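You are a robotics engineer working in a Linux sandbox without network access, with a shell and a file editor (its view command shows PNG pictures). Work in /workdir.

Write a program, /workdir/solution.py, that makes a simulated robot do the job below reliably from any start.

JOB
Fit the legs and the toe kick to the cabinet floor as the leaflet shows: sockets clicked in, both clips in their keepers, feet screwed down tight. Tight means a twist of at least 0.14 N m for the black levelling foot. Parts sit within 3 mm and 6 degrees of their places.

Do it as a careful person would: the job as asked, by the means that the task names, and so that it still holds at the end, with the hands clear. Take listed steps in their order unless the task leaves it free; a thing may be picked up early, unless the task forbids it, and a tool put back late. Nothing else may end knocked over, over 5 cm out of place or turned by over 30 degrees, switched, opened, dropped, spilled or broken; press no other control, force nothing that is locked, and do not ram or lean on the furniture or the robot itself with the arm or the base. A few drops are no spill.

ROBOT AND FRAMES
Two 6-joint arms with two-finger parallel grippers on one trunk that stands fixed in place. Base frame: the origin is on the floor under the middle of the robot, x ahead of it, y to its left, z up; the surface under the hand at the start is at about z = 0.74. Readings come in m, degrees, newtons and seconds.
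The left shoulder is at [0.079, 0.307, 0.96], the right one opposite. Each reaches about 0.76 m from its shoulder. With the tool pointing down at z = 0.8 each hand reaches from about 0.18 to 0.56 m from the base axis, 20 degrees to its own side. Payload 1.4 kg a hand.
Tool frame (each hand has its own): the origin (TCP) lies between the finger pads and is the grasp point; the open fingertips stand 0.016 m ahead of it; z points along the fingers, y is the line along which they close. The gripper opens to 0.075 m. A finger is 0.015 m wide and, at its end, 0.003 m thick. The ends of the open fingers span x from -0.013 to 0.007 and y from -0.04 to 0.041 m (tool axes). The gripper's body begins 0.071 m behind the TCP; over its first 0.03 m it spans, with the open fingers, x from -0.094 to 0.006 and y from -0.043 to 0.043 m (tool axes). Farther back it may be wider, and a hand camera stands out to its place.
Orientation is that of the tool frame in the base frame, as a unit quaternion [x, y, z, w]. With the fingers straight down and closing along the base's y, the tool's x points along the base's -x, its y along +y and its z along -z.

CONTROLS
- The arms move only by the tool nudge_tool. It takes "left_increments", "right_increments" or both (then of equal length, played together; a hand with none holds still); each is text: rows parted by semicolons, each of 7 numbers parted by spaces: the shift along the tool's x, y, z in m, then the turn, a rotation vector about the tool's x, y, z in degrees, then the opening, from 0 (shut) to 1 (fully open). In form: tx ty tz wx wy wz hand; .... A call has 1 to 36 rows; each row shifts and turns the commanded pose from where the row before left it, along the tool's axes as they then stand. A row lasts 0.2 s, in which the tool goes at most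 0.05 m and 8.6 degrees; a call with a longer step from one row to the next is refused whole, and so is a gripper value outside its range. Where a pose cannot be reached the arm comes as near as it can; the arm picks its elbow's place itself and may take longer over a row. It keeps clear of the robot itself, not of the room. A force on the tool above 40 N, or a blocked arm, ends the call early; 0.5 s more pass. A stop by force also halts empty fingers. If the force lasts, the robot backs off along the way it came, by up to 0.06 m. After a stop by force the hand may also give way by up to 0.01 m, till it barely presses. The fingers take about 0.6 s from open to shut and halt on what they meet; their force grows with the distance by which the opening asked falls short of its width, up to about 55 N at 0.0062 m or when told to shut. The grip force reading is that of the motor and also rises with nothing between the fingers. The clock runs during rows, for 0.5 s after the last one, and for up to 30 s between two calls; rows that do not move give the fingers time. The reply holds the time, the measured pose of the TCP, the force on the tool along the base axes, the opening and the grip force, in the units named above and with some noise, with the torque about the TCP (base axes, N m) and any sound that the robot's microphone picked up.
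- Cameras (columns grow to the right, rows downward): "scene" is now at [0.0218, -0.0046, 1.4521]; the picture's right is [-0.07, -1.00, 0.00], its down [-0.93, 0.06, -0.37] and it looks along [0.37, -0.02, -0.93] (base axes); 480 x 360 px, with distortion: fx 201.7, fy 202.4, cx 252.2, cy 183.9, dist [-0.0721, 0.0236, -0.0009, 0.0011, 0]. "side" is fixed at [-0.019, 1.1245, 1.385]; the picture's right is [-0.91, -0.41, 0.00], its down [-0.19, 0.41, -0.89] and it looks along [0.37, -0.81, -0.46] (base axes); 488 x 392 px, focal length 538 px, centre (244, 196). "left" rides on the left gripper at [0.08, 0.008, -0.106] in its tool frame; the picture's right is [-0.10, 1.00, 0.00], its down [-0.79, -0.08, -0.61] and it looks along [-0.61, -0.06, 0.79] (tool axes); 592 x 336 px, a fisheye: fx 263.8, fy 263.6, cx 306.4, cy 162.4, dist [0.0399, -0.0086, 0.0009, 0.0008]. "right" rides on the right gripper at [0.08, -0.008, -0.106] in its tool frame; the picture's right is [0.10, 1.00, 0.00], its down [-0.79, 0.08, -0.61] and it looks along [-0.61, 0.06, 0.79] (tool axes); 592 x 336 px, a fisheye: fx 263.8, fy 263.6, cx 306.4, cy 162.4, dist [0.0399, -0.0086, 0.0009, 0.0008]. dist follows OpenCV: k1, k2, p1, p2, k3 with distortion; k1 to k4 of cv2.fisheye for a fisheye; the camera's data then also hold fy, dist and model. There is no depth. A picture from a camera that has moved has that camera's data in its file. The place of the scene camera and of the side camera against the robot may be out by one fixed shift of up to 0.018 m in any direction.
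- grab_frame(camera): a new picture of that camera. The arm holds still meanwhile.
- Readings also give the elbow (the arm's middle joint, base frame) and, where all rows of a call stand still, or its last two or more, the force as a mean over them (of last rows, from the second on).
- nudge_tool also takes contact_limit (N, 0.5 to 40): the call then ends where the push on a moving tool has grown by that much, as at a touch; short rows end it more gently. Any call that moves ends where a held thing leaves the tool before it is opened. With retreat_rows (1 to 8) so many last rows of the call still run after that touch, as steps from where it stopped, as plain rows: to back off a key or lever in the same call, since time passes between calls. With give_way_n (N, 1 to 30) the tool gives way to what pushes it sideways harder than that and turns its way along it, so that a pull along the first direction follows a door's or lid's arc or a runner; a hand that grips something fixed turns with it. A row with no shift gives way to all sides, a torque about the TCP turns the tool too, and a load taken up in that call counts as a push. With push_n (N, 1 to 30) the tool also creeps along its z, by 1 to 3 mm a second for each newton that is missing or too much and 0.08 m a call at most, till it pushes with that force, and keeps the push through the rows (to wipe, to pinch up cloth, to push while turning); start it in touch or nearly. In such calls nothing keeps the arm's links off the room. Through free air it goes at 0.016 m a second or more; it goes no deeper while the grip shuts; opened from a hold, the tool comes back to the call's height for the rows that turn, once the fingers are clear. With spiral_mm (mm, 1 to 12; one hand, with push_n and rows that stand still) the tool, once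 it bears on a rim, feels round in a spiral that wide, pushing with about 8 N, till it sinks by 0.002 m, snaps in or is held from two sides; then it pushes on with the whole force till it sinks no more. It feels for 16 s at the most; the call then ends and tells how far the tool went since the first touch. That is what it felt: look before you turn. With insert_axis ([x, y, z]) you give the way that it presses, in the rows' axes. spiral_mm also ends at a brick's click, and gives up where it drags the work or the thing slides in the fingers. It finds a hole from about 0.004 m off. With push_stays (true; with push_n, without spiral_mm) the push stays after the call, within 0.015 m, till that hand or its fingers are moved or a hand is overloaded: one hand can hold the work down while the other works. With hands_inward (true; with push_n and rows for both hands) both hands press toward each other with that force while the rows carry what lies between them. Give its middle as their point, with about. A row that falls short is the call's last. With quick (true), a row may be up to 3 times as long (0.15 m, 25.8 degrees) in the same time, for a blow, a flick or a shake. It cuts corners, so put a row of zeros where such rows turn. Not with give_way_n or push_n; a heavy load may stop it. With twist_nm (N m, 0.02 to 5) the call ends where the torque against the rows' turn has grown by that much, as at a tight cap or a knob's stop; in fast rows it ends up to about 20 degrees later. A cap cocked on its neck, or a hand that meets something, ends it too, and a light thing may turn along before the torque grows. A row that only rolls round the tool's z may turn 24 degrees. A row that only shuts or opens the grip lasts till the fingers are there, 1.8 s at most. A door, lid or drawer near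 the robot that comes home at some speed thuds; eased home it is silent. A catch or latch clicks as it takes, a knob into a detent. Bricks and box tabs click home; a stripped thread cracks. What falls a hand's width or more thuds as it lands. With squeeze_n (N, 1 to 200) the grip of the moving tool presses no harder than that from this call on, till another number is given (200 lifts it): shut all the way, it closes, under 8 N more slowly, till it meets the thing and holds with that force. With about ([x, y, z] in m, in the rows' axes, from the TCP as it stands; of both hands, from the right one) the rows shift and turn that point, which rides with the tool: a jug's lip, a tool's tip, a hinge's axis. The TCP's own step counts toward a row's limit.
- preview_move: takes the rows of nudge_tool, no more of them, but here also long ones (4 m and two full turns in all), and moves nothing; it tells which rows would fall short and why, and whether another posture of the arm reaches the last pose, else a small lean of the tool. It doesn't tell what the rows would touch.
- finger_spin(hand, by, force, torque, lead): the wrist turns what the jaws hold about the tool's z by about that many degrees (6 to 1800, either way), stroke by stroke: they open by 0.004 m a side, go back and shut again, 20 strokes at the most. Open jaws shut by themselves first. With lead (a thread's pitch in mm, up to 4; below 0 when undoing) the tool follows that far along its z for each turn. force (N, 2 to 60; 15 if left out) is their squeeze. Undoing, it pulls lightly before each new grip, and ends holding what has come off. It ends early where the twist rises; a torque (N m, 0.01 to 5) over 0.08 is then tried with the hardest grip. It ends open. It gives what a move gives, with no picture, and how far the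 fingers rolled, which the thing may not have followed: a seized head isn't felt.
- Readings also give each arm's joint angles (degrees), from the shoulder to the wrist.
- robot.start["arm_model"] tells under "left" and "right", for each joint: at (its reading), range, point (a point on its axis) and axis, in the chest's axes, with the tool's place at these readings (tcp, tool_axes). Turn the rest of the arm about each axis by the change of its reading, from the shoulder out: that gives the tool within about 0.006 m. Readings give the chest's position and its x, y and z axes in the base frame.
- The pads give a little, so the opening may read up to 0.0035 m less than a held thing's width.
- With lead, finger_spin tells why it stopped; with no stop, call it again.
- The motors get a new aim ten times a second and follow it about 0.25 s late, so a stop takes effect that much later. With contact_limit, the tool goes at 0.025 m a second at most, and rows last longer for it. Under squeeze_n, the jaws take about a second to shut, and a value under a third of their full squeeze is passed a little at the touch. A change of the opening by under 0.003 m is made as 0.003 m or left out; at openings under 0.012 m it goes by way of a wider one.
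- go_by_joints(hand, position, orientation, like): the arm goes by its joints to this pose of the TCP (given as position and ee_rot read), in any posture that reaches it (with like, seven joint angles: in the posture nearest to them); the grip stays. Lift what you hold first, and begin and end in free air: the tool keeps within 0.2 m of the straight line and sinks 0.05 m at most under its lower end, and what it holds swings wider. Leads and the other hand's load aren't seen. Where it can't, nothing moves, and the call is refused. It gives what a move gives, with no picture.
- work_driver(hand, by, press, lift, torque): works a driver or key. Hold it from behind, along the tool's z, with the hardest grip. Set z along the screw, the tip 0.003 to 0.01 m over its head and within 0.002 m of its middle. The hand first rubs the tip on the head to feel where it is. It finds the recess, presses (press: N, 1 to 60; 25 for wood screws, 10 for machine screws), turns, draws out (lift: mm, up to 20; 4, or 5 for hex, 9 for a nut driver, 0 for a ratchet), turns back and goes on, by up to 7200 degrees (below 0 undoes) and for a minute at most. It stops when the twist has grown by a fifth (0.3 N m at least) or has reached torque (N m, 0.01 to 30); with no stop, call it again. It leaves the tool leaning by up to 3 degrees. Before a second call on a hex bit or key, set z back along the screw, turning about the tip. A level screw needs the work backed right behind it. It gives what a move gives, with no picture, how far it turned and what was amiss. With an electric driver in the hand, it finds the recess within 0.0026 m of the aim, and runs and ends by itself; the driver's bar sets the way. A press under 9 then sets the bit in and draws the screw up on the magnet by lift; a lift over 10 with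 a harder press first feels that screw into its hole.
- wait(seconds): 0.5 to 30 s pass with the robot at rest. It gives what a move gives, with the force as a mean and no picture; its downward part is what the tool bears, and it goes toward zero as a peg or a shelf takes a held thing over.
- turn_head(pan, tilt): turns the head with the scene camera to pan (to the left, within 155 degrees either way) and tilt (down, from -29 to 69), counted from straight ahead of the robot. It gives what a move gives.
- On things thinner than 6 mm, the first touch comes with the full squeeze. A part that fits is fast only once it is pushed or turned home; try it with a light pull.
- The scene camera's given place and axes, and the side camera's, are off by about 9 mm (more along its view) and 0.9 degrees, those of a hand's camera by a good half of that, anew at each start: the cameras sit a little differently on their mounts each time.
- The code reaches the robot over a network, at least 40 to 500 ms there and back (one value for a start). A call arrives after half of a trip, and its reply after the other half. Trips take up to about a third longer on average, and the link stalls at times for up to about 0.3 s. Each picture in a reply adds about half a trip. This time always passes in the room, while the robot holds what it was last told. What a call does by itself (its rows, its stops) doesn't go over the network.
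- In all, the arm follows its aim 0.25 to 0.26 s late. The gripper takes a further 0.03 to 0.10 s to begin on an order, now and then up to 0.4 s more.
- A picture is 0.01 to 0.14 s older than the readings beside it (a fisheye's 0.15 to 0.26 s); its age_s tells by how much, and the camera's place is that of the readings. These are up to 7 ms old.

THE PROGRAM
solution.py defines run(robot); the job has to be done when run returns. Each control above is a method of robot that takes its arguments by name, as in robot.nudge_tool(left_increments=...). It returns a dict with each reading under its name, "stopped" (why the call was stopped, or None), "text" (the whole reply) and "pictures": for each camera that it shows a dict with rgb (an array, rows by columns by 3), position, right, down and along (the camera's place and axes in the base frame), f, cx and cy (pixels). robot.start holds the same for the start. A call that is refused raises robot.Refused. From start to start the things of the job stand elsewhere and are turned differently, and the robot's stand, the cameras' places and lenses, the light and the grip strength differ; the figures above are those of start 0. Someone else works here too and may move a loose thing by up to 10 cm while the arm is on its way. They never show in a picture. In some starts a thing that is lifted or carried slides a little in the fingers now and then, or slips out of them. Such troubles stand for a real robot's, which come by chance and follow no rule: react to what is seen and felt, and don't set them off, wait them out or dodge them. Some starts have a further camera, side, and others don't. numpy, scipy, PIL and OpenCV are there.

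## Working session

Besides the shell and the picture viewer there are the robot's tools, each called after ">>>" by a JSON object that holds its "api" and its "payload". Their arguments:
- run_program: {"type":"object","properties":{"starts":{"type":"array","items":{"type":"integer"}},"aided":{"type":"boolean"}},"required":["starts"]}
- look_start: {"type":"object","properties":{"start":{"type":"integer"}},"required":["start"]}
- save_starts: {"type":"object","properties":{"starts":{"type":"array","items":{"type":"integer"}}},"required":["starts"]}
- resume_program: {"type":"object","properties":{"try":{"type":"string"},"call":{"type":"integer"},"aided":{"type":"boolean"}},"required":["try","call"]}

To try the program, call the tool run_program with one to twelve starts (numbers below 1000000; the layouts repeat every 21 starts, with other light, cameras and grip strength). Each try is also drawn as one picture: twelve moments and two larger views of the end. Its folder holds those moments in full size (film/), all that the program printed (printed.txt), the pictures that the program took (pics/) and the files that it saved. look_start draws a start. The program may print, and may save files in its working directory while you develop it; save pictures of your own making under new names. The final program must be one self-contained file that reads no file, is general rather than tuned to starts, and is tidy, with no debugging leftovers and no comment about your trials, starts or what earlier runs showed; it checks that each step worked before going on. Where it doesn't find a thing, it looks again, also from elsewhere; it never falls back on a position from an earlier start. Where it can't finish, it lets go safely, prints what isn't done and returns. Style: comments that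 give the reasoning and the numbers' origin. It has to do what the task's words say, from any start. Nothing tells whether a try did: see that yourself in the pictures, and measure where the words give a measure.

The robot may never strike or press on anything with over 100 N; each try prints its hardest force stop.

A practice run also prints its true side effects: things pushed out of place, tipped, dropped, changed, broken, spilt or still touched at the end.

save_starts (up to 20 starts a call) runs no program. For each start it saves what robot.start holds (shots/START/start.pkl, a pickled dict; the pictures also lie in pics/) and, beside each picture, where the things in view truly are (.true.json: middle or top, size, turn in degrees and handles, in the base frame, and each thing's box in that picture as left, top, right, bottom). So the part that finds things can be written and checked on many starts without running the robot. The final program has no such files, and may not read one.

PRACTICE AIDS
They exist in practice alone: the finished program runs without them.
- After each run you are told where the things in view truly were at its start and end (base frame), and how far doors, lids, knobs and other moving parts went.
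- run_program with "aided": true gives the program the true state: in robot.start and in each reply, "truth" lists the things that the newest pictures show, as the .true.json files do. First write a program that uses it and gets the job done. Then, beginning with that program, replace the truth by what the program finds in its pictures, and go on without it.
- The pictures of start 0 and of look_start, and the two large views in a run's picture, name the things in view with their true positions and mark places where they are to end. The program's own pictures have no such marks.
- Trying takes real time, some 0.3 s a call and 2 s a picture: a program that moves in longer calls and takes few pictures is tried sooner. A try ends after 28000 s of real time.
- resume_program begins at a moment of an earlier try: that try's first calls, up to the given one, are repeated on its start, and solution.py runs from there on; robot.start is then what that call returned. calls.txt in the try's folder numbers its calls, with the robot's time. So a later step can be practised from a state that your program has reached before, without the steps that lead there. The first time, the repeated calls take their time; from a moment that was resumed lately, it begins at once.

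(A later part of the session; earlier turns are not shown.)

```bash
cd /workdir; cat src/p1_geometry.py src/p2_shapes.py
```

```text
"""Fit sockets, legs, toe kick, clips and feet to a cabinet floor panel.

The joints are soft and their readings are off by degrees, while the fits leave a millimetre or
two. So every pose that matters is measured in a hand camera, by laying the outline of a solid
model on the picture: the part before it is taken, the part in the fingers, and its seat. The
panel, whose holes make a good target, calibrates arms and cameras as the work goes on.

Lengths are in metres, angles in degrees (twists: radians), poses are 4 x 4 matrices.
"""
import copy
import itertools

import cv2
import numpy as np
from scipy.spatial import ConvexHull, cKDTree
from scipy.spatial.transform import Rotation

cv2.setNumThreads(1)

TABLE = 0.74
UP = np.array([0.0, 0.0, 1.0])
LEVEL = np.eye(4)


class Trouble(Exception):
    """A step went wrong; the message says what was seen or felt."""


# ---------------------------------------------------------------------------------- geometry

def mm(*values):
    return np.array(values, float) / 1000


def norm(v):
    return np.linalg.norm(v, axis=-1)


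def unit(v):
    return v / (norm(v)[..., None] + 1e-12)


def shift(p):
    p = np.asarray(p, float)
    M = np.tile(np.eye(4), p.shape[:-1] + (1, 1))
    M[..., :3, 3] = p
    return M


def rot(axis, degrees):
    """Turn about the x, y or z axis (0, 1, 2); an array of angles gives a stack."""
    a = np.radians(degrees)
    i, j = (axis + 1) % 3, (axis + 2) % 3
    M = np.tile(np.eye(4), np.shape(a) + (1, 1))
    M[..., i, i] = M[..., j, j] = np.cos(a)
    M[..., j, i] = np.sin(a)
    M[..., i, j] = -np.sin(a)
    return M


def inverse(M):
    N = np.array(M)
    N[..., :3, :3] = np.swapaxes(M[..., :3, :3], -1, -2)
    N[..., :3, 3] = -(N[..., :3, :3] @ M[..., :3, 3:])[..., 0]
    return N


def carry(M, points):
    """Points of frame M in M's parent frame; a stack of poses gives a stack of clouds."""
    moved = np.asarray(points) @ np.swapaxes(M[..., :3, :3], -1, -2)
    return moved + (M[:3, 3] if M.ndim == 2 else M[..., None, :3, 3])


def twist(d):
    """The pose of a small motion: three shifts, then a rotation vector."""
    M = shift(d[:3])
    M[:3, :3] = cv2.Rodrigues(np.array(d[3:], float))[0]
    return M


def untwist(M):
    return np.r_[M[:3, 3], Rotation.from_matrix(M[:3, :3]).as_rotvec()]


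def gap(A, B):
    """Distance and angle between two poses."""
    d = untwist(inverse(A) @ B)
    return norm(d[:3]), np.degrees(norm(d[3:]))


def between(A, B, count):
    """Poses on the straight way from A to B, without A."""
    d = untwist(inverse(A) @ B)
    return [A @ twist(d * k / count) for k in range(1, count + 1)]


def spread(millimetres, degrees):
    """Covariance of a twist from its standard deviations."""
    return np.diag(np.r_[np.broadcast_to(millimetres, 3) / 1000,
                         np.radians(np.broadcast_to(degrees, 3))] ** 2)


def spread_in(cov, X):
    """The covariance of a frame's twist, as that of a body fixed at X in this frame."""
    N = inverse(X)
    A = np.kron(np.eye(2), N[:3, :3])
    A[:3, 3:] = np.cross(N[:3, 3], N[:3, :3].T).T
    return A @ cov @ A.T


def upright(X):
    """The level frame at X's origin that has the base's axes, seen from X."""
    return inverse(X) @ shift(X[:3, 3])


def tilt(X):
    return np.degrees(np.arccos(np.clip(X[..., 2, 2], -1, 1)))


# -------------------------------------------------------------------------------- kinematics
# Link lengths and ranges are those of robot.start["arm_model"]. The six joints that move are
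# counted alike for both arms: azimuth, shoulder, elbow, wrist pitch, wrist yaw and roll.

SIDES = {"left": 1, "right": -1}
UPPER_ARM, FOREARM, WRIST_LINK = 0.264, np.hypot(0.245, 0.06), 0.074
ELBOW_KINK = np.degrees(np.arctan2(0.06, 0.245))
WRIST_TO_TCP = np.array([0.044, 0.0, 0.1663])
# The elbow keeps 10 degrees from straight, where the arm's readings are not to be trusted.
JOINT_LOW = np.array([-148, -88, ELBOW_KINK + 10, -88, -88, -118])
JOINT_HIGH = np.array([148, 118, 175, 88, 88, 118])
DOWN = rot(1, 180)


def shoulder(side):
    return np.array([0.06, 0.3 * side, 0.96])


def hand_pose(point, heading, pitch):
    """Tool at a point, fingers down and then swung up by pitch toward the heading."""
    return shift(point) @ rot(2, heading) @ rot(1, -np.asarray(pitch)) @ DOWN


def arm_chain(side, q):
    """Elbow, wrist pitch axis, wrist centre and tool pose for joint angles q."""
    q = np.asarray(q, float)
    pitch = 180 - q[..., 1:4].sum(-1)
    a = np.radians(np.stack([q[..., 1], q[..., 1] + q[..., 2] - ELBOW_KINK, 180 - pitch], -1))
    links = np.array([UPPER_ARM, FOREARM, WRIST_LINK])
    out, up = 0.02 + np.cumsum(links * np.sin(a), -1), np.cumsum(links * np.cos(a), -1)
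    azimuth = np.radians(q[..., :1])
    points = shoulder(side) + np.stack([out * np.cos(azimuth), out * np.sin(azimuth), up], -1)
    tool = (shift(points[..., 2, :]) @ rot(2, q[..., 0]) @ rot(1, -pitch) @ rot(0, q[..., 4])
            @ rot(2, q[..., 5]) @ DOWN @ shift(WRIST_TO_TCP))
    return points, tool


def tool_at(side, q):
    return arm_chain(side, q)[1]


def joints_for(side, M):
    """Elbow-up joint angles for tool poses; the elbow reads under its range when out of reach."""
    R = M[..., :3, :3]
    w = M[..., :3, 3] - R @ WRIST_TO_TCP - shoulder(side)
    azimuth = np.arctan2(w[..., 1], w[..., 0])
    c, s = np.cos(azimuth)[..., None], np.sin(azimuth)[..., None]
    ahead, across = c * R[..., 0, :] + s * R[..., 1, :], c * R[..., 1, :] - s * R[..., 0, :]
    pitch = np.arctan2(ahead[..., 2], -R[..., 2, 2])
    out = norm(w[..., :2]) - 0.02 - WRIST_LINK * np.sin(pitch)
    up = w[..., 2] + WRIST_LINK * np.cos(pitch)
    cosine = (out ** 2 + up ** 2 - UPPER_ARM ** 2 - FOREARM ** 2) / (2 * UPPER_ARM * FOREARM)
    bend = np.arccos(np.clip(cosine, -1, 1))
    lift = np.arctan2(out, up) - np.arctan2(FOREARM * np.sin(bend),
                                            UPPER_ARM + FOREARM * np.cos(bend))
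    elbow = bend + np.radians(ELBOW_KINK) - np.maximum(cosine - 1, 0)
    return np.degrees(np.stack([azimuth, lift, elbow, np.pi - pitch - lift - elbow,
                                np.arcsin(np.clip(across[..., 2], -1, 1)),
                                np.arctan2(-across[..., 0], across[..., 1])], -1))


def joint_room(q):
    """Degrees to the nearest end of a range. The last degrees of the elbow add no reach,
    so they count less."""
    room = np.minimum(q - JOINT_LOW, JOINT_HIGH - q)
    return (room * [1, 1, 0.4, 1, 1, 1]).min(-1)


def jacobian(side, q, point):
    """Shift of a point of the tool and turn of the tool (base axes) for a radian of each joint."""
    M = tool_at(side, q)
    moved = tool_at(side, q + np.degrees(1e-5) * np.eye(6))
    turned = moved[:, :3, :3] @ M[:3, :3].T
    return np.vstack([(carry(moved, [point])[:, 0] - carry(M, point)).T,
                      turned[:, 2, 1], turned[:, 0, 2], turned[:, 1, 0]]) / 1e-5


# ------------------------------------------------------------------------------------ solids
# Each solid can be hit by rays and can list the edges that it shows to an eye.

MAT, WOOD, BLACK, GREY, BLUE, BROWN, WHITE, FINGER = range(8)


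def line(a, b, step):
    count = max(1, int(norm(b - a) / step))
    return a + np.outer((np.arange(count) + 0.5) / count, b - a), np.tile(unit(b - a), (count, 1))


def circle(centre, radius, step, u=np.eye(3)[0], v=np.eye(3)[1]):
    a = np.linspace(0, 2 * np.pi, max(12, int(2 * np.pi * radius / step)), endpoint=False)[:, None]
    return centre + radius * (np.cos(a) * u + np.sin(a) * v), np.cos(a) * v - np.sin(a) * u


class Convex:
    def __init__(self, corners, stuff):
        hull = ConvexHull(corners)
        faces = hull.equations
        self.stuff = stuff
        self.planes = faces[np.unique(faces.round(5) + 0.0, axis=0, return_index=True)[1]]
        self.lines = [corners[np.intersect1d(hull.simplices[i], hull.simplices[j])]
                      for i in range(len(faces)) for j in hull.neighbors[i]
                      if i < j and faces[i, :3] @ faces[j, :3] < 0.97]
        # Points along the edges too, as the fisheye bends long ones.
        self.points = np.vstack([corners] + [line(a, b, 0.03)[0] for a, b in self.lines])

    def hit(self, eye, rays):
        slope = rays @ self.planes[:, :3].T
        slope[np.abs(slope) < 1e-9] = 1e-9
        t = -(self.planes[:, :3] @ eye + self.planes[:, 3]) / slope
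        entries = np.where(slope < 0, t, -np.inf)
        entry = entries.max(1)
        struck = (entry > 0) & (entry < np.where(slope > 0, t, np.inf).min(1))
        return np.where(struck, entry, np.inf), self.planes[entries.argmax(1), :3]

    def edges(self, eye, step):
        return [line(a, b, step) for a, b in self.lines]


def box(x, y, z, stuff):
    """A box between pairs of bounds in mm."""
    return Convex(mm(*itertools.product(x, y, z)), stuff)


class Tube:
    """An upright cylinder, perhaps with a bore (mm)."""

    def __init__(self, xy, radius, z, stuff, bore=0):
        self.centre, self.z, self.stuff = mm(*xy, 0), mm(*z), stuff
        self.radius, self.bore = mm(radius, bore)
        self.points = np.vstack([circle(self.centre + h * UP, self.radius, 0.007)[0]
                                 for h in self.z])

    def hit(self, eye, rays):
        eye = eye - self.centre
        t = (self.z[int(eye[2] > self.z[1])] - eye[2]) / (rays[:, 2] + 1e-12)
        off = norm(eye[:2] + t[:, None] * rays[:, :2])
        t = np.where((t > 0) & (off <= self.radius) & (off >= self.bore), t, np.inf)
        normal = np.tile(np.sign(eye[2] - self.z[1]) * UP, (len(rays), 1))
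        a, b = (rays[:, :2] ** 2).sum(1) + 1e-12, rays[:, :2] @ eye[:2]
        for radius, side in ((self.radius, -1), (self.bore, 1))[:1 + (self.bore > 0)]:
            square = b * b - a * (eye[:2] @ eye[:2] - radius ** 2)
            wall = (side * np.sqrt(np.maximum(square, 0)) - b) / a
            p = eye + wall[:, None] * rays
            m = (square > 0) & (wall > 0) & (wall < t) & (p[:, 2] >= self.z[0]) \
                & (p[:, 2] <= self.z[1])
            t[m], normal[m] = wall[m], -side * p[m] * [1, 1, 0] / radius
        return t, normal

    def edges(self, eye, step):
        ends = self.centre + np.outer(self.z, UP)
        if self.z[1] - self.z[0] < 0.001:
            return [circle(ends[1], self.radius, step)]
        found = [circle(end, self.radius, step) for end in ends]
        if self.bore:
            found += [circle(end, self.bore, step) for end in ends]
        v = (eye - self.centre)[:2]
        if norm(v) > self.radius:
            for a in np.arctan2(v[1], v[0]) + np.array([1, -1]) * np.arccos(self.radius / norm(v)):
                found.append(line(*(ends + self.radius * np.array([np.cos(a), np.sin(a), 0])), step))
        return found


class Ball:
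    def __init__(self, centre, radius, stuff):
        self.centre, self.radius, self.stuff = mm(*centre), radius / 1000, stuff
        self.points = self.centre + self.radius * np.vstack([np.eye(3), -np.eye(3)])

    def hit(self, eye, rays):
        eye = eye - self.centre
        b = rays @ eye
        square = b * b - eye @ eye + self.radius ** 2
        t = -b - np.sqrt(np.maximum(square, 0))
        return np.where((square > 0) & (t > 0), t, np.inf), (eye + t[:, None] * rays) / self.radius

    def edges(self, eye, step):
        w = unit(eye - self.centre)
        u = unit(np.cross(w, [0.01, 0.02, 1]))
        return [circle(self.centre, self.radius, step, u, np.cross(w, u))]


class Shape:
    """Solids that belong together. Looks gives how far each colour class speaks for it."""

    def __init__(self, solids, looks):
        self.solids = solids
        self.looks = np.array([looks.get(k, 0) for k in range(FINGER)], np.float32)
        self.points = np.vstack([s.points for s in solids])
        self.middle = (self.points.min(0) + self.points.max(0)) / 2
        self.radius = norm(self.points - self.middle).max()


def cast(bodies, rays):
    """Distance, stuff, body number and normal of what rays from the origin meet first."""
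    depth, normal = np.full(len(rays), 9.0), -rays
    stuff, who = np.full(len(rays), MAT), np.full(len(rays), -1)
    for i, (shape, X) in enumerate(bodies):
        c = carry(X, shape.middle)
        near = np.flatnonzero(c @ c - np.maximum(rays @ c, 0) ** 2 < shape.radius ** 2
                              if c @ c > shape.radius ** 2 else np.ones(len(rays)))
        if len(near):
            eye, local = inverse(X)[:3, 3], rays[near] @ X[:3, :3]
            for solid in shape.solids:
                t, n = solid.hit(eye, local)
                m = t < depth[near]
                j = near[m]
                depth[j], stuff[j], who[j], normal[j] = t[m], solid.stuff, i, n[m] @ X[:3, :3].T
    return depth, stuff, who, normal


# ------------------------------------------------------------------------------------- parts
# Sizes in mm, measured in close pictures. Origins: the panel's top, the underside of the
# socket's plate, and the lower end of leg, foot, clip and board, each as it is when fitted.

PANEL_THICKNESS = 0.018
SOCKET_PLACES = [(x, y) for y in (80, -45) for x in (-130, 130)]
DARK = {BLACK: 1, BROWN: 0.7, GREY: 0.6}

# The long edge on the toe kick's side has a dark band.
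PANEL = Shape([box((-190, 190), (-119.5, 120), (-18, 0), WOOD),
               box((-190, 190), (-120, -119.5), (-18, -0.05), BLACK)]
              + [Tube((x + peg, y), 4.5, (-0.5, 0.05), BLACK)
                 for x, y in SOCKET_PLACES for peg in (-24, 24)], {WOOD: 1})
SOCKET = Shape([box((-34.8, 34.8), (-21.8, 21.8), (0, 4.5), BLACK)]
               + [box(*sides[::order], (4.5, 22), BLACK) for order in (1, -1)
                  for sides in (((-21, 21), (13.2, 21)), ((-21, 21), (-21, -13.2)))]
               + [Tube((x, 0), 4, (-7, 0), BLACK) for x in (-24, 24)]
               + [Ball((x, 0, -7), 4, BLACK) for x in (-24, 24)], DARK)
LEG = Shape([box((-11, 11), (-11, 11), (0, 16), GREY), Tube((0, 0), 15.9, (16, 77.7), GREY, 10.4)],
            {GREY: 1, BLACK: 0.6, WHITE: 0.3})
FOOT = Shape([Tube((0, 0), 9.3, (0, 17.5), BLACK), Tube((0, 0), 23.3, (17.5, 31.3), BLACK)], DARK)
CLIP = Shape([Tube((0, 0), 21.3, (0, 20), BLUE, 16.5), box((-10.2, 10.2), (-42.8, -18), (15.5, 20), BLUE),
              box((-10.2, 10.2), (-42.8, -38.5), (0, 15.5), BLUE)], {BLUE: 1})
KEEPERS = mm((-130, 14, 0), (130, 14, 0))
# Brown front and top, bare back with a loop, the keeper, for each front leg.
BOARD = Shape([box((-190, 190), (-7.3, 7.8), (0, 84.5), WOOD),
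               box((-190, 190), (-7.8, -7.3), (0, 85), BROWN),
               box((-190, 190), (-7.8, 7.8), (84.5, 85), BROWN)]
              + [box(np.add(x, span), y, (18, 32), BLACK) for x in (-130, 130)
                 for span, y in (((-14, 14), (7.8, 10.5)), ((-14, 14), (18, 20.5)),
                                 ((-14, -11.5), (8, 20)), ((11.5, 14), (8, 20)))],
              {BROWN: 1, BLACK: 0.8, WOOD: 1})

# A finger is a wedge: (z, back x, front x, thickness) of its sections, in the tool frame.
FINGER_SECTIONS = [(16.5, 2, 4, 3.4), (12.5, -9.5, 4.4, 3.8), (-13, -26, 7, 6.5),
                   (-45, -47, 10.3, 16), (-57, -62, 11.5, 20), (-66, -92, 12, 21)]


def finger(side, sections):
    rings = [[(x, side * y, z) for x in (back, front) for y in (0, thick)]
             for z, back, front, thick in sections]
    return [Convex(mm(*itertools.chain(*rings[k:k + 3])), FINGER)
            for k in range(0, len(rings) - 1, 2)]


HAND_LOOKS = {BLACK: 1, GREY: 1, BROWN: 0.7}
FINGERS = {side: Shape(finger(side, FINGER_SECTIONS[:5]), HAND_LOOKS) for side in (1, -1)}
# Wider than the real housing: what lies near its outline is left out of all fits.
HOUSING = Shape([box((-94, 14), (-68, 68), (-130, -53), FINGER)], HAND_LOOKS)


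def finger_pair(width):
    """Both fingers as one shape, to find the camera's place on its mount."""
    return Shape([Convex(s.points + [0, side * width / 2, 0], FINGER)
                  for side in FINGERS for s in FINGERS[side].solids], HAND_LOOKS)
```

```bash
cd /workdir; cat src/p3_vision.py src/p4_kinds.py
```

```text
# ---------------------------------------------------------------------------------- pictures
# A tone is log brightness, log red/green and log blue/green. Counted from the tone of the
# green mat it hardly changes with light or camera. Middle and width of each class, measured:

TONES = np.array([[0, 0, 0], [0.45, 0.29, -0.18], [-0.85, 0.115, 0.135], [0, 0.11, 0.14],
                  [-0.4, -0.33, 0.52], [-0.5, 0.24, 0.11], [0.9, 0.13, 0.12], [-0.5, 0.115, 0.135]])
TONE_WIDTHS = np.array([[0.5, 0.05, 0.05], [0.5, 0.06, 0.08], [0.4, 0.05, 0.05], [0.35, 0.05, 0.05],
                        [0.7, 0.14, 0.13], [0.45, 0.05, 0.05], [0.3, 0.05, 0.06]])
# Colour differences are small but steady, so they weigh more in an edge than brightness.
TONE_WEIGHT = np.array([1, 2.5, 2], np.float32)
# Blur and rounded edges make every part look smaller by so many pixels all round.
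ROUNDED = 0.35


def lookup(image, uv):
    """The image's values at an array of points."""
    flat = uv.reshape(-1, 2).astype(np.float32)
    rows = np.vstack([flat, np.zeros((-len(flat) % 512, 2), np.float32)]).reshape(-1, 512, 2)
    values = cv2.remap(image, rows, None, cv2.INTER_LINEAR, borderMode=cv2.BORDER_REPLICATE)
    return values.reshape((-1,) + image.shape[2:])[:len(flat)].reshape(uv.shape[:-1] + image.shape[2:])


def disc(radius):
    return cv2.getStructuringElement(cv2.MORPH_ELLIPSE, (2 * radius + 1,) * 2)


def camera_pose(picture):
    u, _, vt = np.linalg.svd(np.c_[picture["right"], picture["down"], picture["along"]])
    pose = shift(picture["position"])
    pose[:3, :3] = u @ vt
    return pose


class View:
    """A picture with its lens. Given is the camera's pose as told, pose as calibrated."""

    def __init__(self, picture, mat=None):
        self.rgb = picture["rgb"].astype(np.float32)
        self.size = np.array(self.rgb.shape[1::-1])
        self.focal = np.array([picture["f"], picture.get("fy", picture["f"])])
        self.centre = np.array([picture["cx"], picture["cy"]])
        self.fisheye = picture.get("model") == "fisheye"
        self.dist = np.array(picture.get("dist", np.zeros(5)), float)
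        self.pose = self.given = camera_pose(picture)

        logs = np.log(cv2.GaussianBlur(self.rgb, (0, 0), 0.6) + 8)
        tone = np.stack([logs.mean(-1), logs[..., 0] - logs[..., 1], logs[..., 2] - logs[..., 1]], -1)
        self.tone = tone * TONE_WEIGHT
        tone[..., 1:] = cv2.GaussianBlur(tone[..., 1:], (0, 0), 0.7)
        red, blue = tone[::3, ::3, 1], tone[::3, ::3, 2]
        green = (red + blue < -0.14) & (np.abs(red - blue) < 0.22)
        # Close to the panel too little of the mat shows; then the camera's last value serves.
        self.mat = np.median(tone[::3, ::3][green], 0) if mat is None or green.mean() > 0.06 else mat
        tone -= self.mat
        odds = np.stack([-((tone - t.astype(np.float32)) ** 2) @ (0.5 / w ** 2).astype(np.float32)
                         for t, w in zip(TONES, TONE_WIDTHS)])
        odds = np.exp(np.maximum(odds - odds.max(0), -30))
        self.classes = odds / odds.sum(0)
        self.cache = {}

    def likeness(self, shape):
        return np.tensordot(shape.looks, self.classes, 1)

    def layers(self, shape, blur):
        """Tone, and likeness to the shape's colour as a fourth layer."""
        key = (shape.looks.tobytes(), blur)
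        if key not in self.cache:
            self.cache[key] = (cv2.GaussianBlur(self.layers(shape, 0), (0, 0), blur) if blur
                               else np.dstack([self.tone, self.likeness(shape)]))
        return self.cache[key]

    def pixels(self, points):
        """Where points of the camera's frame show."""
        k, xy = self.dist, points[..., :2]
        if self.fisheye:
            r = norm(xy) + 1e-12
            a = np.arctan2(r, points[..., 2])
            flat = xy * (a * np.polyval([*k[3::-1], 1], np.minimum(a * a, 2)) / r)[..., None]
        else:
            xy = xy / np.maximum(points[..., 2:], 0.05)
            r2 = np.minimum((xy ** 2).sum(-1, keepdims=True), 2.5)
            flat = xy * (np.polyval([k[4], k[1], k[0], 1], r2) + 2 * xy @ k[[3, 2], None]) \
                + r2 * k[[3, 2]]
        return flat * self.focal + self.centre

    def rays(self, uv):
        """Unit rays through pixels, in the camera's frame."""
        wanted = (uv - self.centre) / self.focal
        flat = wanted
        for _ in range(6):
            r = norm(flat)[..., None] + 1e-12
            ray = np.concatenate([flat * np.sin(r) / r, np.cos(r)] if self.fisheye
                                 else [flat, np.ones_like(r)], -1)
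            flat = flat + wanted - (self.pixels(ray) - self.centre) / self.focal
        return unit(ray)

    def show(self, points):
        """Where points of the base frame show."""
        return self.pixels(carry(inverse(self.pose), points))

    def on_level(self, uv, z):
        """Where the rays through pixels meet a level plane."""
        rays = self.rays(uv) @ self.pose[:3, :3].T
        return self.pose[:3, 3] + rays * (z - self.pose[2, 3]) / np.minimum(rays[..., 2:], -0.02)

    def inside(self, uv, margin=4):
        within = np.all((uv > margin) & (uv < self.size - 1 - margin), -1)
        # The fisheye's picture circle ends about 290 px from its centre.
        return within & (norm(uv - self.centre) < 289 - margin) if self.fisheye else within

    def silhouette(self, shape, X, corner=(0, 0), size=None):
        """Mask of a shape at X (camera frame), in the whole picture or a window of it."""
        mask = np.zeros(tuple(self.size if size is None else size)[::-1], np.uint8)
        for solid in shape.solids:
            points = carry(X, solid.points)
            uv = self.pixels(points[points[:, 2] > 0]) - corner
            if len(uv) > 2:
                cv2.fillConvexPoly(mask, cv2.convexHull(np.round(uv * 8).astype(np.int32)), 1, shift=3)
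        return mask

    def cover(self, bodies, margin):
        """Mask of what the bodies cover, with a margin of some pixels."""
        if "rays" not in self.cache:
            self.cache["rays"] = self.rays(np.dstack(np.meshgrid(*(np.arange(0.5, n, 2) for n in self.size))))
        rays = self.cache["rays"]
        mask = np.uint8(cast(bodies, rays.reshape(-1, 3))[2] >= 0).reshape(rays.shape[:2])
        return cv2.dilate(np.kron(mask, np.ones((2, 2), np.uint8)), disc(margin)) > 0


class Outline:
    """Points on the edges that a shape at X (camera frame) shows among other bodies."""

    def __init__(self, view, shape, X, others, clear):
        R, eye = X[:3, :3], inverse(X)[:3, 3]
        step = max(2 * norm(carry(X, shape.middle)) / view.focal[0], shape.radius / 70)
        runs = [run for solid in shape.solids for run in solid.edges(eye, step)]
        local, tangent = (np.vstack(part) for part in zip(*runs))
        points = carry(X, local)
        uv = view.pixels(points)
        m = view.inside(uv) & (points[:, 2] > 0.02)
        local, tangent, points, uv = local[m], tangent[m], points[m], uv[m]
        along = (view.pixels(points + 1e-4 * tangent @ R.T) - uv) / 1e-4
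        weight = np.minimum(norm(along) * step / 2, 2)
        along = unit(along)
        across = along[:, ::-1] * [1, -1]

        # A ray just to either side tells whether the edge is seen, and what meets there.
        rays = view.rays(np.vstack([uv + across / 4, uv - across / 4]))
        depth, stuff, who, normal = (a.reshape((2, len(uv)) + a.shape[1:])
                                     for a in cast([(shape, X), *others], rays))
        distance = norm(points)
        pixel = distance / view.focal[0]
        same = stuff[0] == stuff[1]
        seen = (depth.min(0) > distance - 4 * pixel) \
            & ((who == 0) & (np.abs(depth - distance) < 6 * pixel)).any(0) \
            & ~(same & ((normal[0] * normal[1]).sum(-1) > 0.9) & (np.ptp(depth, axis=0) < 0.004))
        # What stands in front is not known exactly, so keep some pixels clear of it.
        k = np.flatnonzero(seen)
        around = np.vstack([uv[k] + clear * v[k] for v in (across, -across, along, -along)])
        seen[k] = cast(others, view.rays(around))[0].reshape(4, -1).min(0) > distance[k] - 0.004

        # Against the unknown background the shape's own colour has to end; between two known
        # stuffs the tone has to step their way; at a crease any step will do, but counts less.
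        contrast = (TONES[stuff[0]] - TONES[stuff[1]]) * TONE_WEIGHT
        self.inward = ((who[1] < 0).astype(float) - (who[0] < 0))[seen]
        self.own = ((who[0] == 0).astype(float) - (who[1] == 0))[seen]
        self.signed = (norm(contrast) > 0.55)[seen] & (self.inward == 0)
        self.contrast = unit(contrast)[seen]
        self.weight = weight[seen] * np.where(self.signed | (self.inward != 0), 1, 0.4)
        self.uv, self.across, self.local = uv[seen], across[seen], local[seen]
        # How each point moves in the picture with a twist of the shape.
        slide = np.stack([view.pixels(points[seen] + 1e-5 * axis) - self.uv for axis in R.T], -1) / 1e-5
        self.motion = np.concatenate([slide, np.cross(self.local[:, None], slide)], -1)
        self.normal_motion = np.einsum("ni,nik->nk", self.across, self.motion)

    def evidence(self, steps, some=slice(None)):
        """How well steps of the four layers, across the edge, suit the points."""
        size = norm(steps[..., :3])
        signed = 1.5 * (steps[..., :3] * self.contrast[some]).sum(-1) - 0.5 * size
        inward = self.inward[some]
        return np.where(inward != 0, size * np.clip(3 * steps[..., 3] * inward, 0, 1),
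                        np.where(self.signed[some], np.maximum(signed, 0), size))

    def snap(self, view, shape, reach):
        """Offset to the best edge within reach of each point, and its strength from 0 to 1."""
        at = np.arange(-reach - 1, reach + 1.01, 0.25)
        uv = self.uv + at[:, None, None] * self.across
        along = self.across[:, ::-1] * [1, -1]

        def steps(image):
            profile = sum(lookup(image, uv + k * along) for k in (-1, 0, 1)) / 3
            return profile[8:] - profile[:-8]

        at, e = at[4:-4, None], self.evidence(steps(view.layers(shape, 0)))
        peak = np.zeros(e.shape, bool)
        peak[1:-1] = (e[1:-1] >= e[:-2]) & (e[1:-1] > e[2:])
        value = peak * e / (e + 0.15) * np.exp(-0.5 * (at / reach) ** 2)
        best = value.argmax(0), np.arange(len(self.uv))
        # The logarithm pulls an edge to its dark side, so the place comes from plain values.
        plain = steps(view.rgb)
        plain = (plain * unit(plain[best])).sum(-1) * (np.abs(at - at[best[0], 0]) < 1.01)
        top = np.maximum(plain - 0.7 * plain.max(0), 0) + 1e-9
        offset = (top * at).sum(0) / top.sum(0) - ROUNDED * self.own
        return offset, (value[best] > 0) * e[best] ** 2 / (e[best] ** 2 + 0.012)


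class Fit:
    """The pose X (camera frame) near a guess at which a shape's outline suits the picture.

    Quality is the share of the outline that lies on edges, support that share's length in
    points, info the inverse covariance that the picture alone gives.
    """

    def __init__(self, view, shape, guess, cov, others=(), clear=2, seed=0):
        self.view, self.shape, self.guess, self.cov = view, shape, guess, cov
        self.others, self.clear = others, clear
        values, vectors = np.linalg.eigh(cov)
        # The search runs in z, which is counted in standard deviations of the guess.
        self.scale = vectors * np.sqrt(np.maximum(values, 0))
        self.quality = self.support = self.score = 0
        self.info = np.zeros((6, 6))
        if self.move(np.zeros(6)) and self.search(np.random.default_rng(seed)):
            self.refine()

    def move(self, z):
        self.z, self.X = z, self.guess @ twist(self.scale @ z)
        self.outline = Outline(self.view, self.shape, self.X, self.others, self.clear)
        return len(self.outline.uv) >= 10

    def search(self, rng):
        """Random search, coarse to fine, on ever less blurred pictures."""
        o = self.outline
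        moves = o.normal_motion @ self.scale
        values, axes = np.linalg.eigh(moves.T @ (moves * o.weight[:, None]) / o.weight.sum())
        pixels = np.sqrt(np.maximum(values, 1e-9))
        reach, count = 1.3 * pixels[-1], 800
        while reach > 1:
            o = self.outline
            blur = float(np.clip(np.round(reach / 2) / 2, 1, 4))
            image = self.view.layers(self.shape, blur)
            some = slice(None, None, 1 + len(o.uv) // 150)
            motion, side = (o.motion[some] @ self.scale).reshape(-1, 6).T, blur * o.across[some]

            def value(dz):
                uv = o.uv[some] + (dz @ motion).reshape(len(dz), -1, 2)
                e = o.evidence(lookup(image, uv + side) - lookup(image, uv - side), some)
                return (e / (e + 0.25)) @ o.weight[some] / o.weight[some].sum() \
                    - 0.004 * ((self.z + dz) ** 2).sum(1)

            width = np.minimum(1.2, reach / pixels) * (pixels > blur / 2)
            tries = np.vstack([np.zeros(6), rng.normal(size=(count, 6)) * width @ axes.T])
            for narrow in (1, 0.5):
                best = tries[np.argsort(-value(tries))[:6]]
                near = rng.normal(size=(180, 6)) * np.minimum(width, narrow * blur / pixels) @ axes.T
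                tries = np.vstack([best, np.repeat(best, 30, 0) + near])
            if not self.move(self.z + tries[value(tries).argmax()]):
                return False
            reach, count = reach / 3, 250
        return True

    def refine(self):
        """Robust least squares on the distances to the nearest edges."""
        for reach in (2.5, 1.75, 1.75):
            o = self.outline
            offset, strength = o.snap(self.view, self.shape, reach)
            moves, dz = o.normal_motion @ self.scale, np.zeros(6)
            for width in (1.5, 1, 0.7, 0.7):
                w = 1.5 * o.weight * strength / (1 + ((offset - moves @ dz) / width) ** 2) ** 2
                dz = np.linalg.solve(moves.T @ (moves * w[:, None]) + np.eye(6),
                                     moves.T @ (w * offset) - self.z)
            if reach < 2 and np.abs(moves @ dz).max() < 0.4:
                self.z = self.z + dz
                self.X = self.guess @ twist(self.scale @ self.z)
                break
            if not self.move(self.z + dz):
                return
        self.support = o.weight @ (strength * np.exp(-0.5 * ((offset - moves @ dz) / 0.8) ** 2))
        self.quality = self.support / o.weight.sum()
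        self.score = self.quality - 0.003 * self.z @ self.z
        self.info = o.normal_motion.T @ (o.normal_motion * w[:, None])

    def colours(self):
        """Of the pixels that the shape should cover: the share that has its colours, the share
        that nothing hides, and how much of their shading its faces explain."""
        view, shape = self.view, self.shape
        uv = np.argwhere(view.silhouette(shape, self.X))[:, ::-1]
        uv = uv[view.inside(uv)]
        uv = uv[::1 + len(uv) // 900]
        rays = view.rays(uv.astype(float))
        depth, stuff, who, normal = cast([(shape, self.X)], rays)
        seen = (who == 0) & (depth < cast(self.others, rays)[0] + 0.002)
        if seen.sum() < 8:
            return 0, 0, 0
        classes, tone = (layer[uv[seen, 1], uv[seen, 0]] for layer in (view.classes.transpose(1, 2, 0), view.tone))
        # Only where the shape has several stuffs does it matter which lies where.
        right = np.where(stuff[seen] == WOOD, classes[:, WOOD] + 0.4 * classes[:, BROWN],
                         classes @ shape.looks - shape.looks[WOOD] * classes[:, WOOD])
        # Pixels on the outline are mixed with the background and say nothing of the shading.
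        pure = (right > 0.9) & (cv2.erode(view.silhouette(shape, self.X), disc(2))[uv[seen, 1], uv[seen, 0]] > 0)
        faces, light = np.c_[normal[seen][pure], np.ones(pure.sum())], tone[pure, 0]
        shading = 1 - (light - faces @ np.linalg.lstsq(faces, light, rcond=None)[0]).var() / (light.var() + 1e-4) \
            if pure.sum() > 30 else 0
        return right.mean(), seen.sum() / (who == 0).sum(), shading

    def scanned(self, changes):
        """This fit, or a better one after one of some changes to its pose: those that move too
        little of the outline for the search to notice. It has to gain some edge points."""
        def gain(change):
            outline = Outline(self.view, self.shape, self.X @ change, self.others, self.clear)
            if len(outline.uv) < 10:
                return -np.inf
            offset, strength = outline.snap(self.view, self.shape, 1.75)
            return outline.weight @ (strength * np.exp(-0.5 * (offset / 0.8) ** 2) - 0.4)

        if not len(changes):
            return self
        best = max(changes, key=gain)
        if gain(best) < gain(LEVEL) + 1:
            return self
        fit = Fit(self.view, self.shape, self.X @ best, self.cov / 4, self.others, self.clear)
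        fit.cov = self.cov
        return fit if fit.quality > self.quality - 0.03 else self

    def narrowed(self):
        """What is left of the guess's covariance; neighbouring points share their errors."""
        return np.linalg.solve(self.cov @ self.info / 3 + np.eye(6), self.cov)


def best_fit(view, shape, guess, cov, others=(), clear=2, enough=0.62):
    """A fit that is repeated with other random draws unless it is plainly good."""
    fits = []
    while len(fits) < 3 and not (fits and max(f.score for f in fits) > enough):
        fits.append(Fit(view, shape, guess, cov, others, clear, seed=len(fits)))
    return max(fits, key=lambda f: f.score)


# ------------------------------------------------------------------------------------ grasps

# The middle of the pads' last 16 mm, in the tool frame: this point goes on the part.
PAD = mm(-2, 0, 8)
FINGERTIP = mm(2, 0, 16.5)
FULL_OPENING = 0.075


def grid(x, y, z, step):
    """Points that fill a box (mm)."""
    axes = [np.linspace(a, b, int(np.ceil(abs(b - a) / step)) + 1) for a, b in (x, y, z)]
    return mm(*itertools.product(*axes))


def finger_points():
    """Points on a finger's outside, closer together toward the tip."""
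    sections = np.array(FINGER_SECTIONS)[::-1]
    rings = []
    for z in (16.5, 12.5, 7, 0, -9, -20, -32, -45, -57, -66):
        back, front, thick = (np.interp(z, sections[:, 0], sections[:, k]) for k in (1, 2, 3))
        rings.append(grid((back, front), (0, thick), (z, z), 7 if z > -10 else 22))
    return np.vstack(rings)


FINGER_POINTS = finger_points()
CAMERA_PLACE = mm(80, 0, -106)
# Housing, wrist motors and the camera's stalk. The camera is a 24 mm cube, 8 mm to the arm's side.
BODY_POINTS = np.vstack([grid((-94, 12), (-46, 46), (-101, -68), 36),
                         grid((-80, -8), (-36, 36), (-195, -125), 36),
                         grid((-120, -120), (-30, 30), (-195, -140), 60),
                         grid((30, 60), (0, 0), (-110, -110), 15)])
CAMERA_POINTS = carry(shift(CAMERA_PLACE) @ rot(1, -37.5), grid((-12, 12), (-13, 13), (-24, 0), 26))


def hand_points(opening, side=0):
    one = FINGER_POINTS + [0, opening / 2, 0]
    return np.vstack([one, one * [1, -1, 1], BODY_POINTS, CAMERA_POINTS + mm(0, 8 * side, 0)])


class Kind:
    """A kind of part: how it can lie and how it can be held.

    Order: how many turns about its z leave it the same (24 stands for round).
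    Stroke: how far it goes down from its first touch to its seat (mm).
    Rests: (turn from upright, period of its heading, how unusual it is).
    Pinches: (heading of the closing line, point between the pads in mm, width in mm, cost);
    those that cost more than 1 are too weak for fitting and serve to bring a part nearer.
    Subtle: changes of its pose that only a small piece of its outline shows.
    """

    def __init__(self, name, shape, count, order, stroke, rests, pinches, subtle=()):
        self.name, self.shape, self.count, self.stroke = name, shape, count, stroke / 1000
        self.subtle = subtle
        self.alike = rot(2, np.arange(order) * 360 / order)
        self.rests = [(shift(-carry(R, shape.points)[:, 2].min() * UP) @ R, period, unusual)
                      for R, period, unusual in rests]
        self.points = np.vstack([run[0] for solid in shape.solids
                                 for run in solid.edges(UP, max(0.008, shape.radius / 12))])
        hulls = [ConvexHull(solid.points).equations for solid in shape.solids]
        grasps, widths, costs = [], [], []
        for (heading, point, width, cost), flip in itertools.product(pinches, (0, 180)):
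            if (heading + flip) % 360 >= 360 / order:
                continue
            # Every way round the closing line on which the hand itself is clear of the part.
            ring = hand_pose(mm(*point), heading + flip - 90, np.arange(-180, 180, 7.5)) @ shift(-PAD)
            cloud = carry(ring, hand_points(width / 1000 + 0.004))
            inside = [(cloud @ h[:, :3].T + h[:, 3]).max(-1).min(-1) < 0.0007 for h in hulls]
            for grasp in ring[~np.any(inside, 0)]:
                grasps.append(grasp)
                widths.append(width / 1000)
                costs.append(cost)
        self.grasps, self.widths, self.costs = np.array(grasps), np.array(widths), np.array(costs)
        # Seen from less than some 30 degrees off its axis, a part hides its lower end and its lean.
        eyes = unit(carry(self.grasps, [CAMERA_PLACE])[:, 0])
        self.blindness = np.maximum(32 - np.degrees(np.arccos(eyes[:, 2])), 0) / 5 * (stroke > 0)

    def held_as(self, X, width):
        """This kind with only the one grasp in which a hand has it."""
        kind = copy.copy(self)
        kind.grasps, kind.widths, kind.costs = inverse(X)[None], np.array([width]), np.zeros(1)
        return kind

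    def poses(self, step):
        """Its resting poses on a level at the origin, each with how unusual it is."""
        return [(rot(2, heading) @ R, unusual) for R, period, unusual in self.rests
                for heading in np.arange(0, period, step)]


# A socket balances on its pegs or leans on them and the plate's edge, by 31 degrees.
SOCKETS = Kind("socket", SOCKET, 4, 2, 11,
               [(LEVEL, 180, 0), (rot(0, 31), 360, 0.02), (rot(0, 92), 360, 0.08), (rot(0, 180), 180, 0.08)],
               [(0, (0, 0, 18), 42.4, 0), (90, (0, 0, 17), 42.4, 0.3)]
               + [(0, (0, y, 18), 42.4, 3) for y in (-14, 14)]
               + [(90, (x, 0, 18), 42.4, 3) for x in (-14, 14)])
LEGS = Kind("leg", LEG, 4, 4, 16,
            [(LEVEL, 90, 0), (rot(0, 180), 90, 0.08)]
            + [(rot(0, 90) @ rot(2, roll), 360, 0.08) for roll in (0, 30, 60)],
            [(heading, (0, 0, 56), 32, 0) for heading in range(0, 90, 15)],
            subtle=rot(2, np.arange(-42, 46, 6)))
# A foot stands on its stud, or leans on stud and rim by 45 degrees.
FEET = Kind("foot", FOOT, 4, 24, 14.6,
            [(LEVEL, 1, 0), (rot(0, 45), 360, 0.05), (rot(0, 90), 360, 0.08), (rot(0, 180), 1, 0.1)],
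            [(0, (0, 0, 24.5), 47.6, 0)])
CLIPS = Kind("clip", CLIP, 2, 1, 62,
             [(LEVEL, 360, 0), (rot(0, 180), 360, 0.08)]
             + [(rot(1, 90 * side) @ rot(2, 15 * side), 360, 0.08) for side in (1, -1)],
             [(heading, (0, 0, 12.5), 42.6, abs(heading) / 60) for heading in range(-45, 46, 15)]
             + [(0, (0, -36, 13), 20, 2)])
BOARDS = Kind("toe kick", BOARD, 1, 1, 0,
              [(LEVEL, 360, 0)],
              [(90, (x, 0, z), 16, abs(x) / 40 + (z - 60) / 60) for x in (-24, -12, 0, 12, 24) for z in (60, 72)]
              + [(0, (x, 17.5, 25), 28, 4) for x in (-130, 130)],
              subtle=shift(grid((-100, 100), (0, 0), (0, 0), 2.5)))
SMALL_KINDS = (SOCKETS, LEGS, FEET, CLIPS)
LEAFLET_ORDER = (SOCKETS, LEGS, BOARDS, CLIPS, FEET)


class Thing:
    """A part. X is its pose in its holder: the base (None), a hand or the panel."""

    def __init__(self, kind, X, cov, seen_from):
        self.kind, self.X, self.cov, self.holder = kind, X, cov, None
        self.seen_from, self.seen_in, self.doubts, self.done = seen_from, None, 0, False

    @property
    def pose(self):
        return self.X if self.holder is None else self.holder.pose @ self.X

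    @property
    def middle(self):
        return carry(self.pose, self.kind.shape.middle)

    @property
    def heading(self):
        return np.degrees(np.arctan2(self.pose[1, 0], self.pose[0, 0]))

    @property
    def tip(self):
        """Its lower end, in its holder's frame."""
        return carry(self.X, self.kind.shape.points[:, 2].min() * UP)

    def put(self, pose):
        self.X = pose if self.holder is None else inverse(self.holder.pose) @ pose

    def hand_to(self, holder):
        pose, self.holder = self.pose, holder
        self.put(pose)
```

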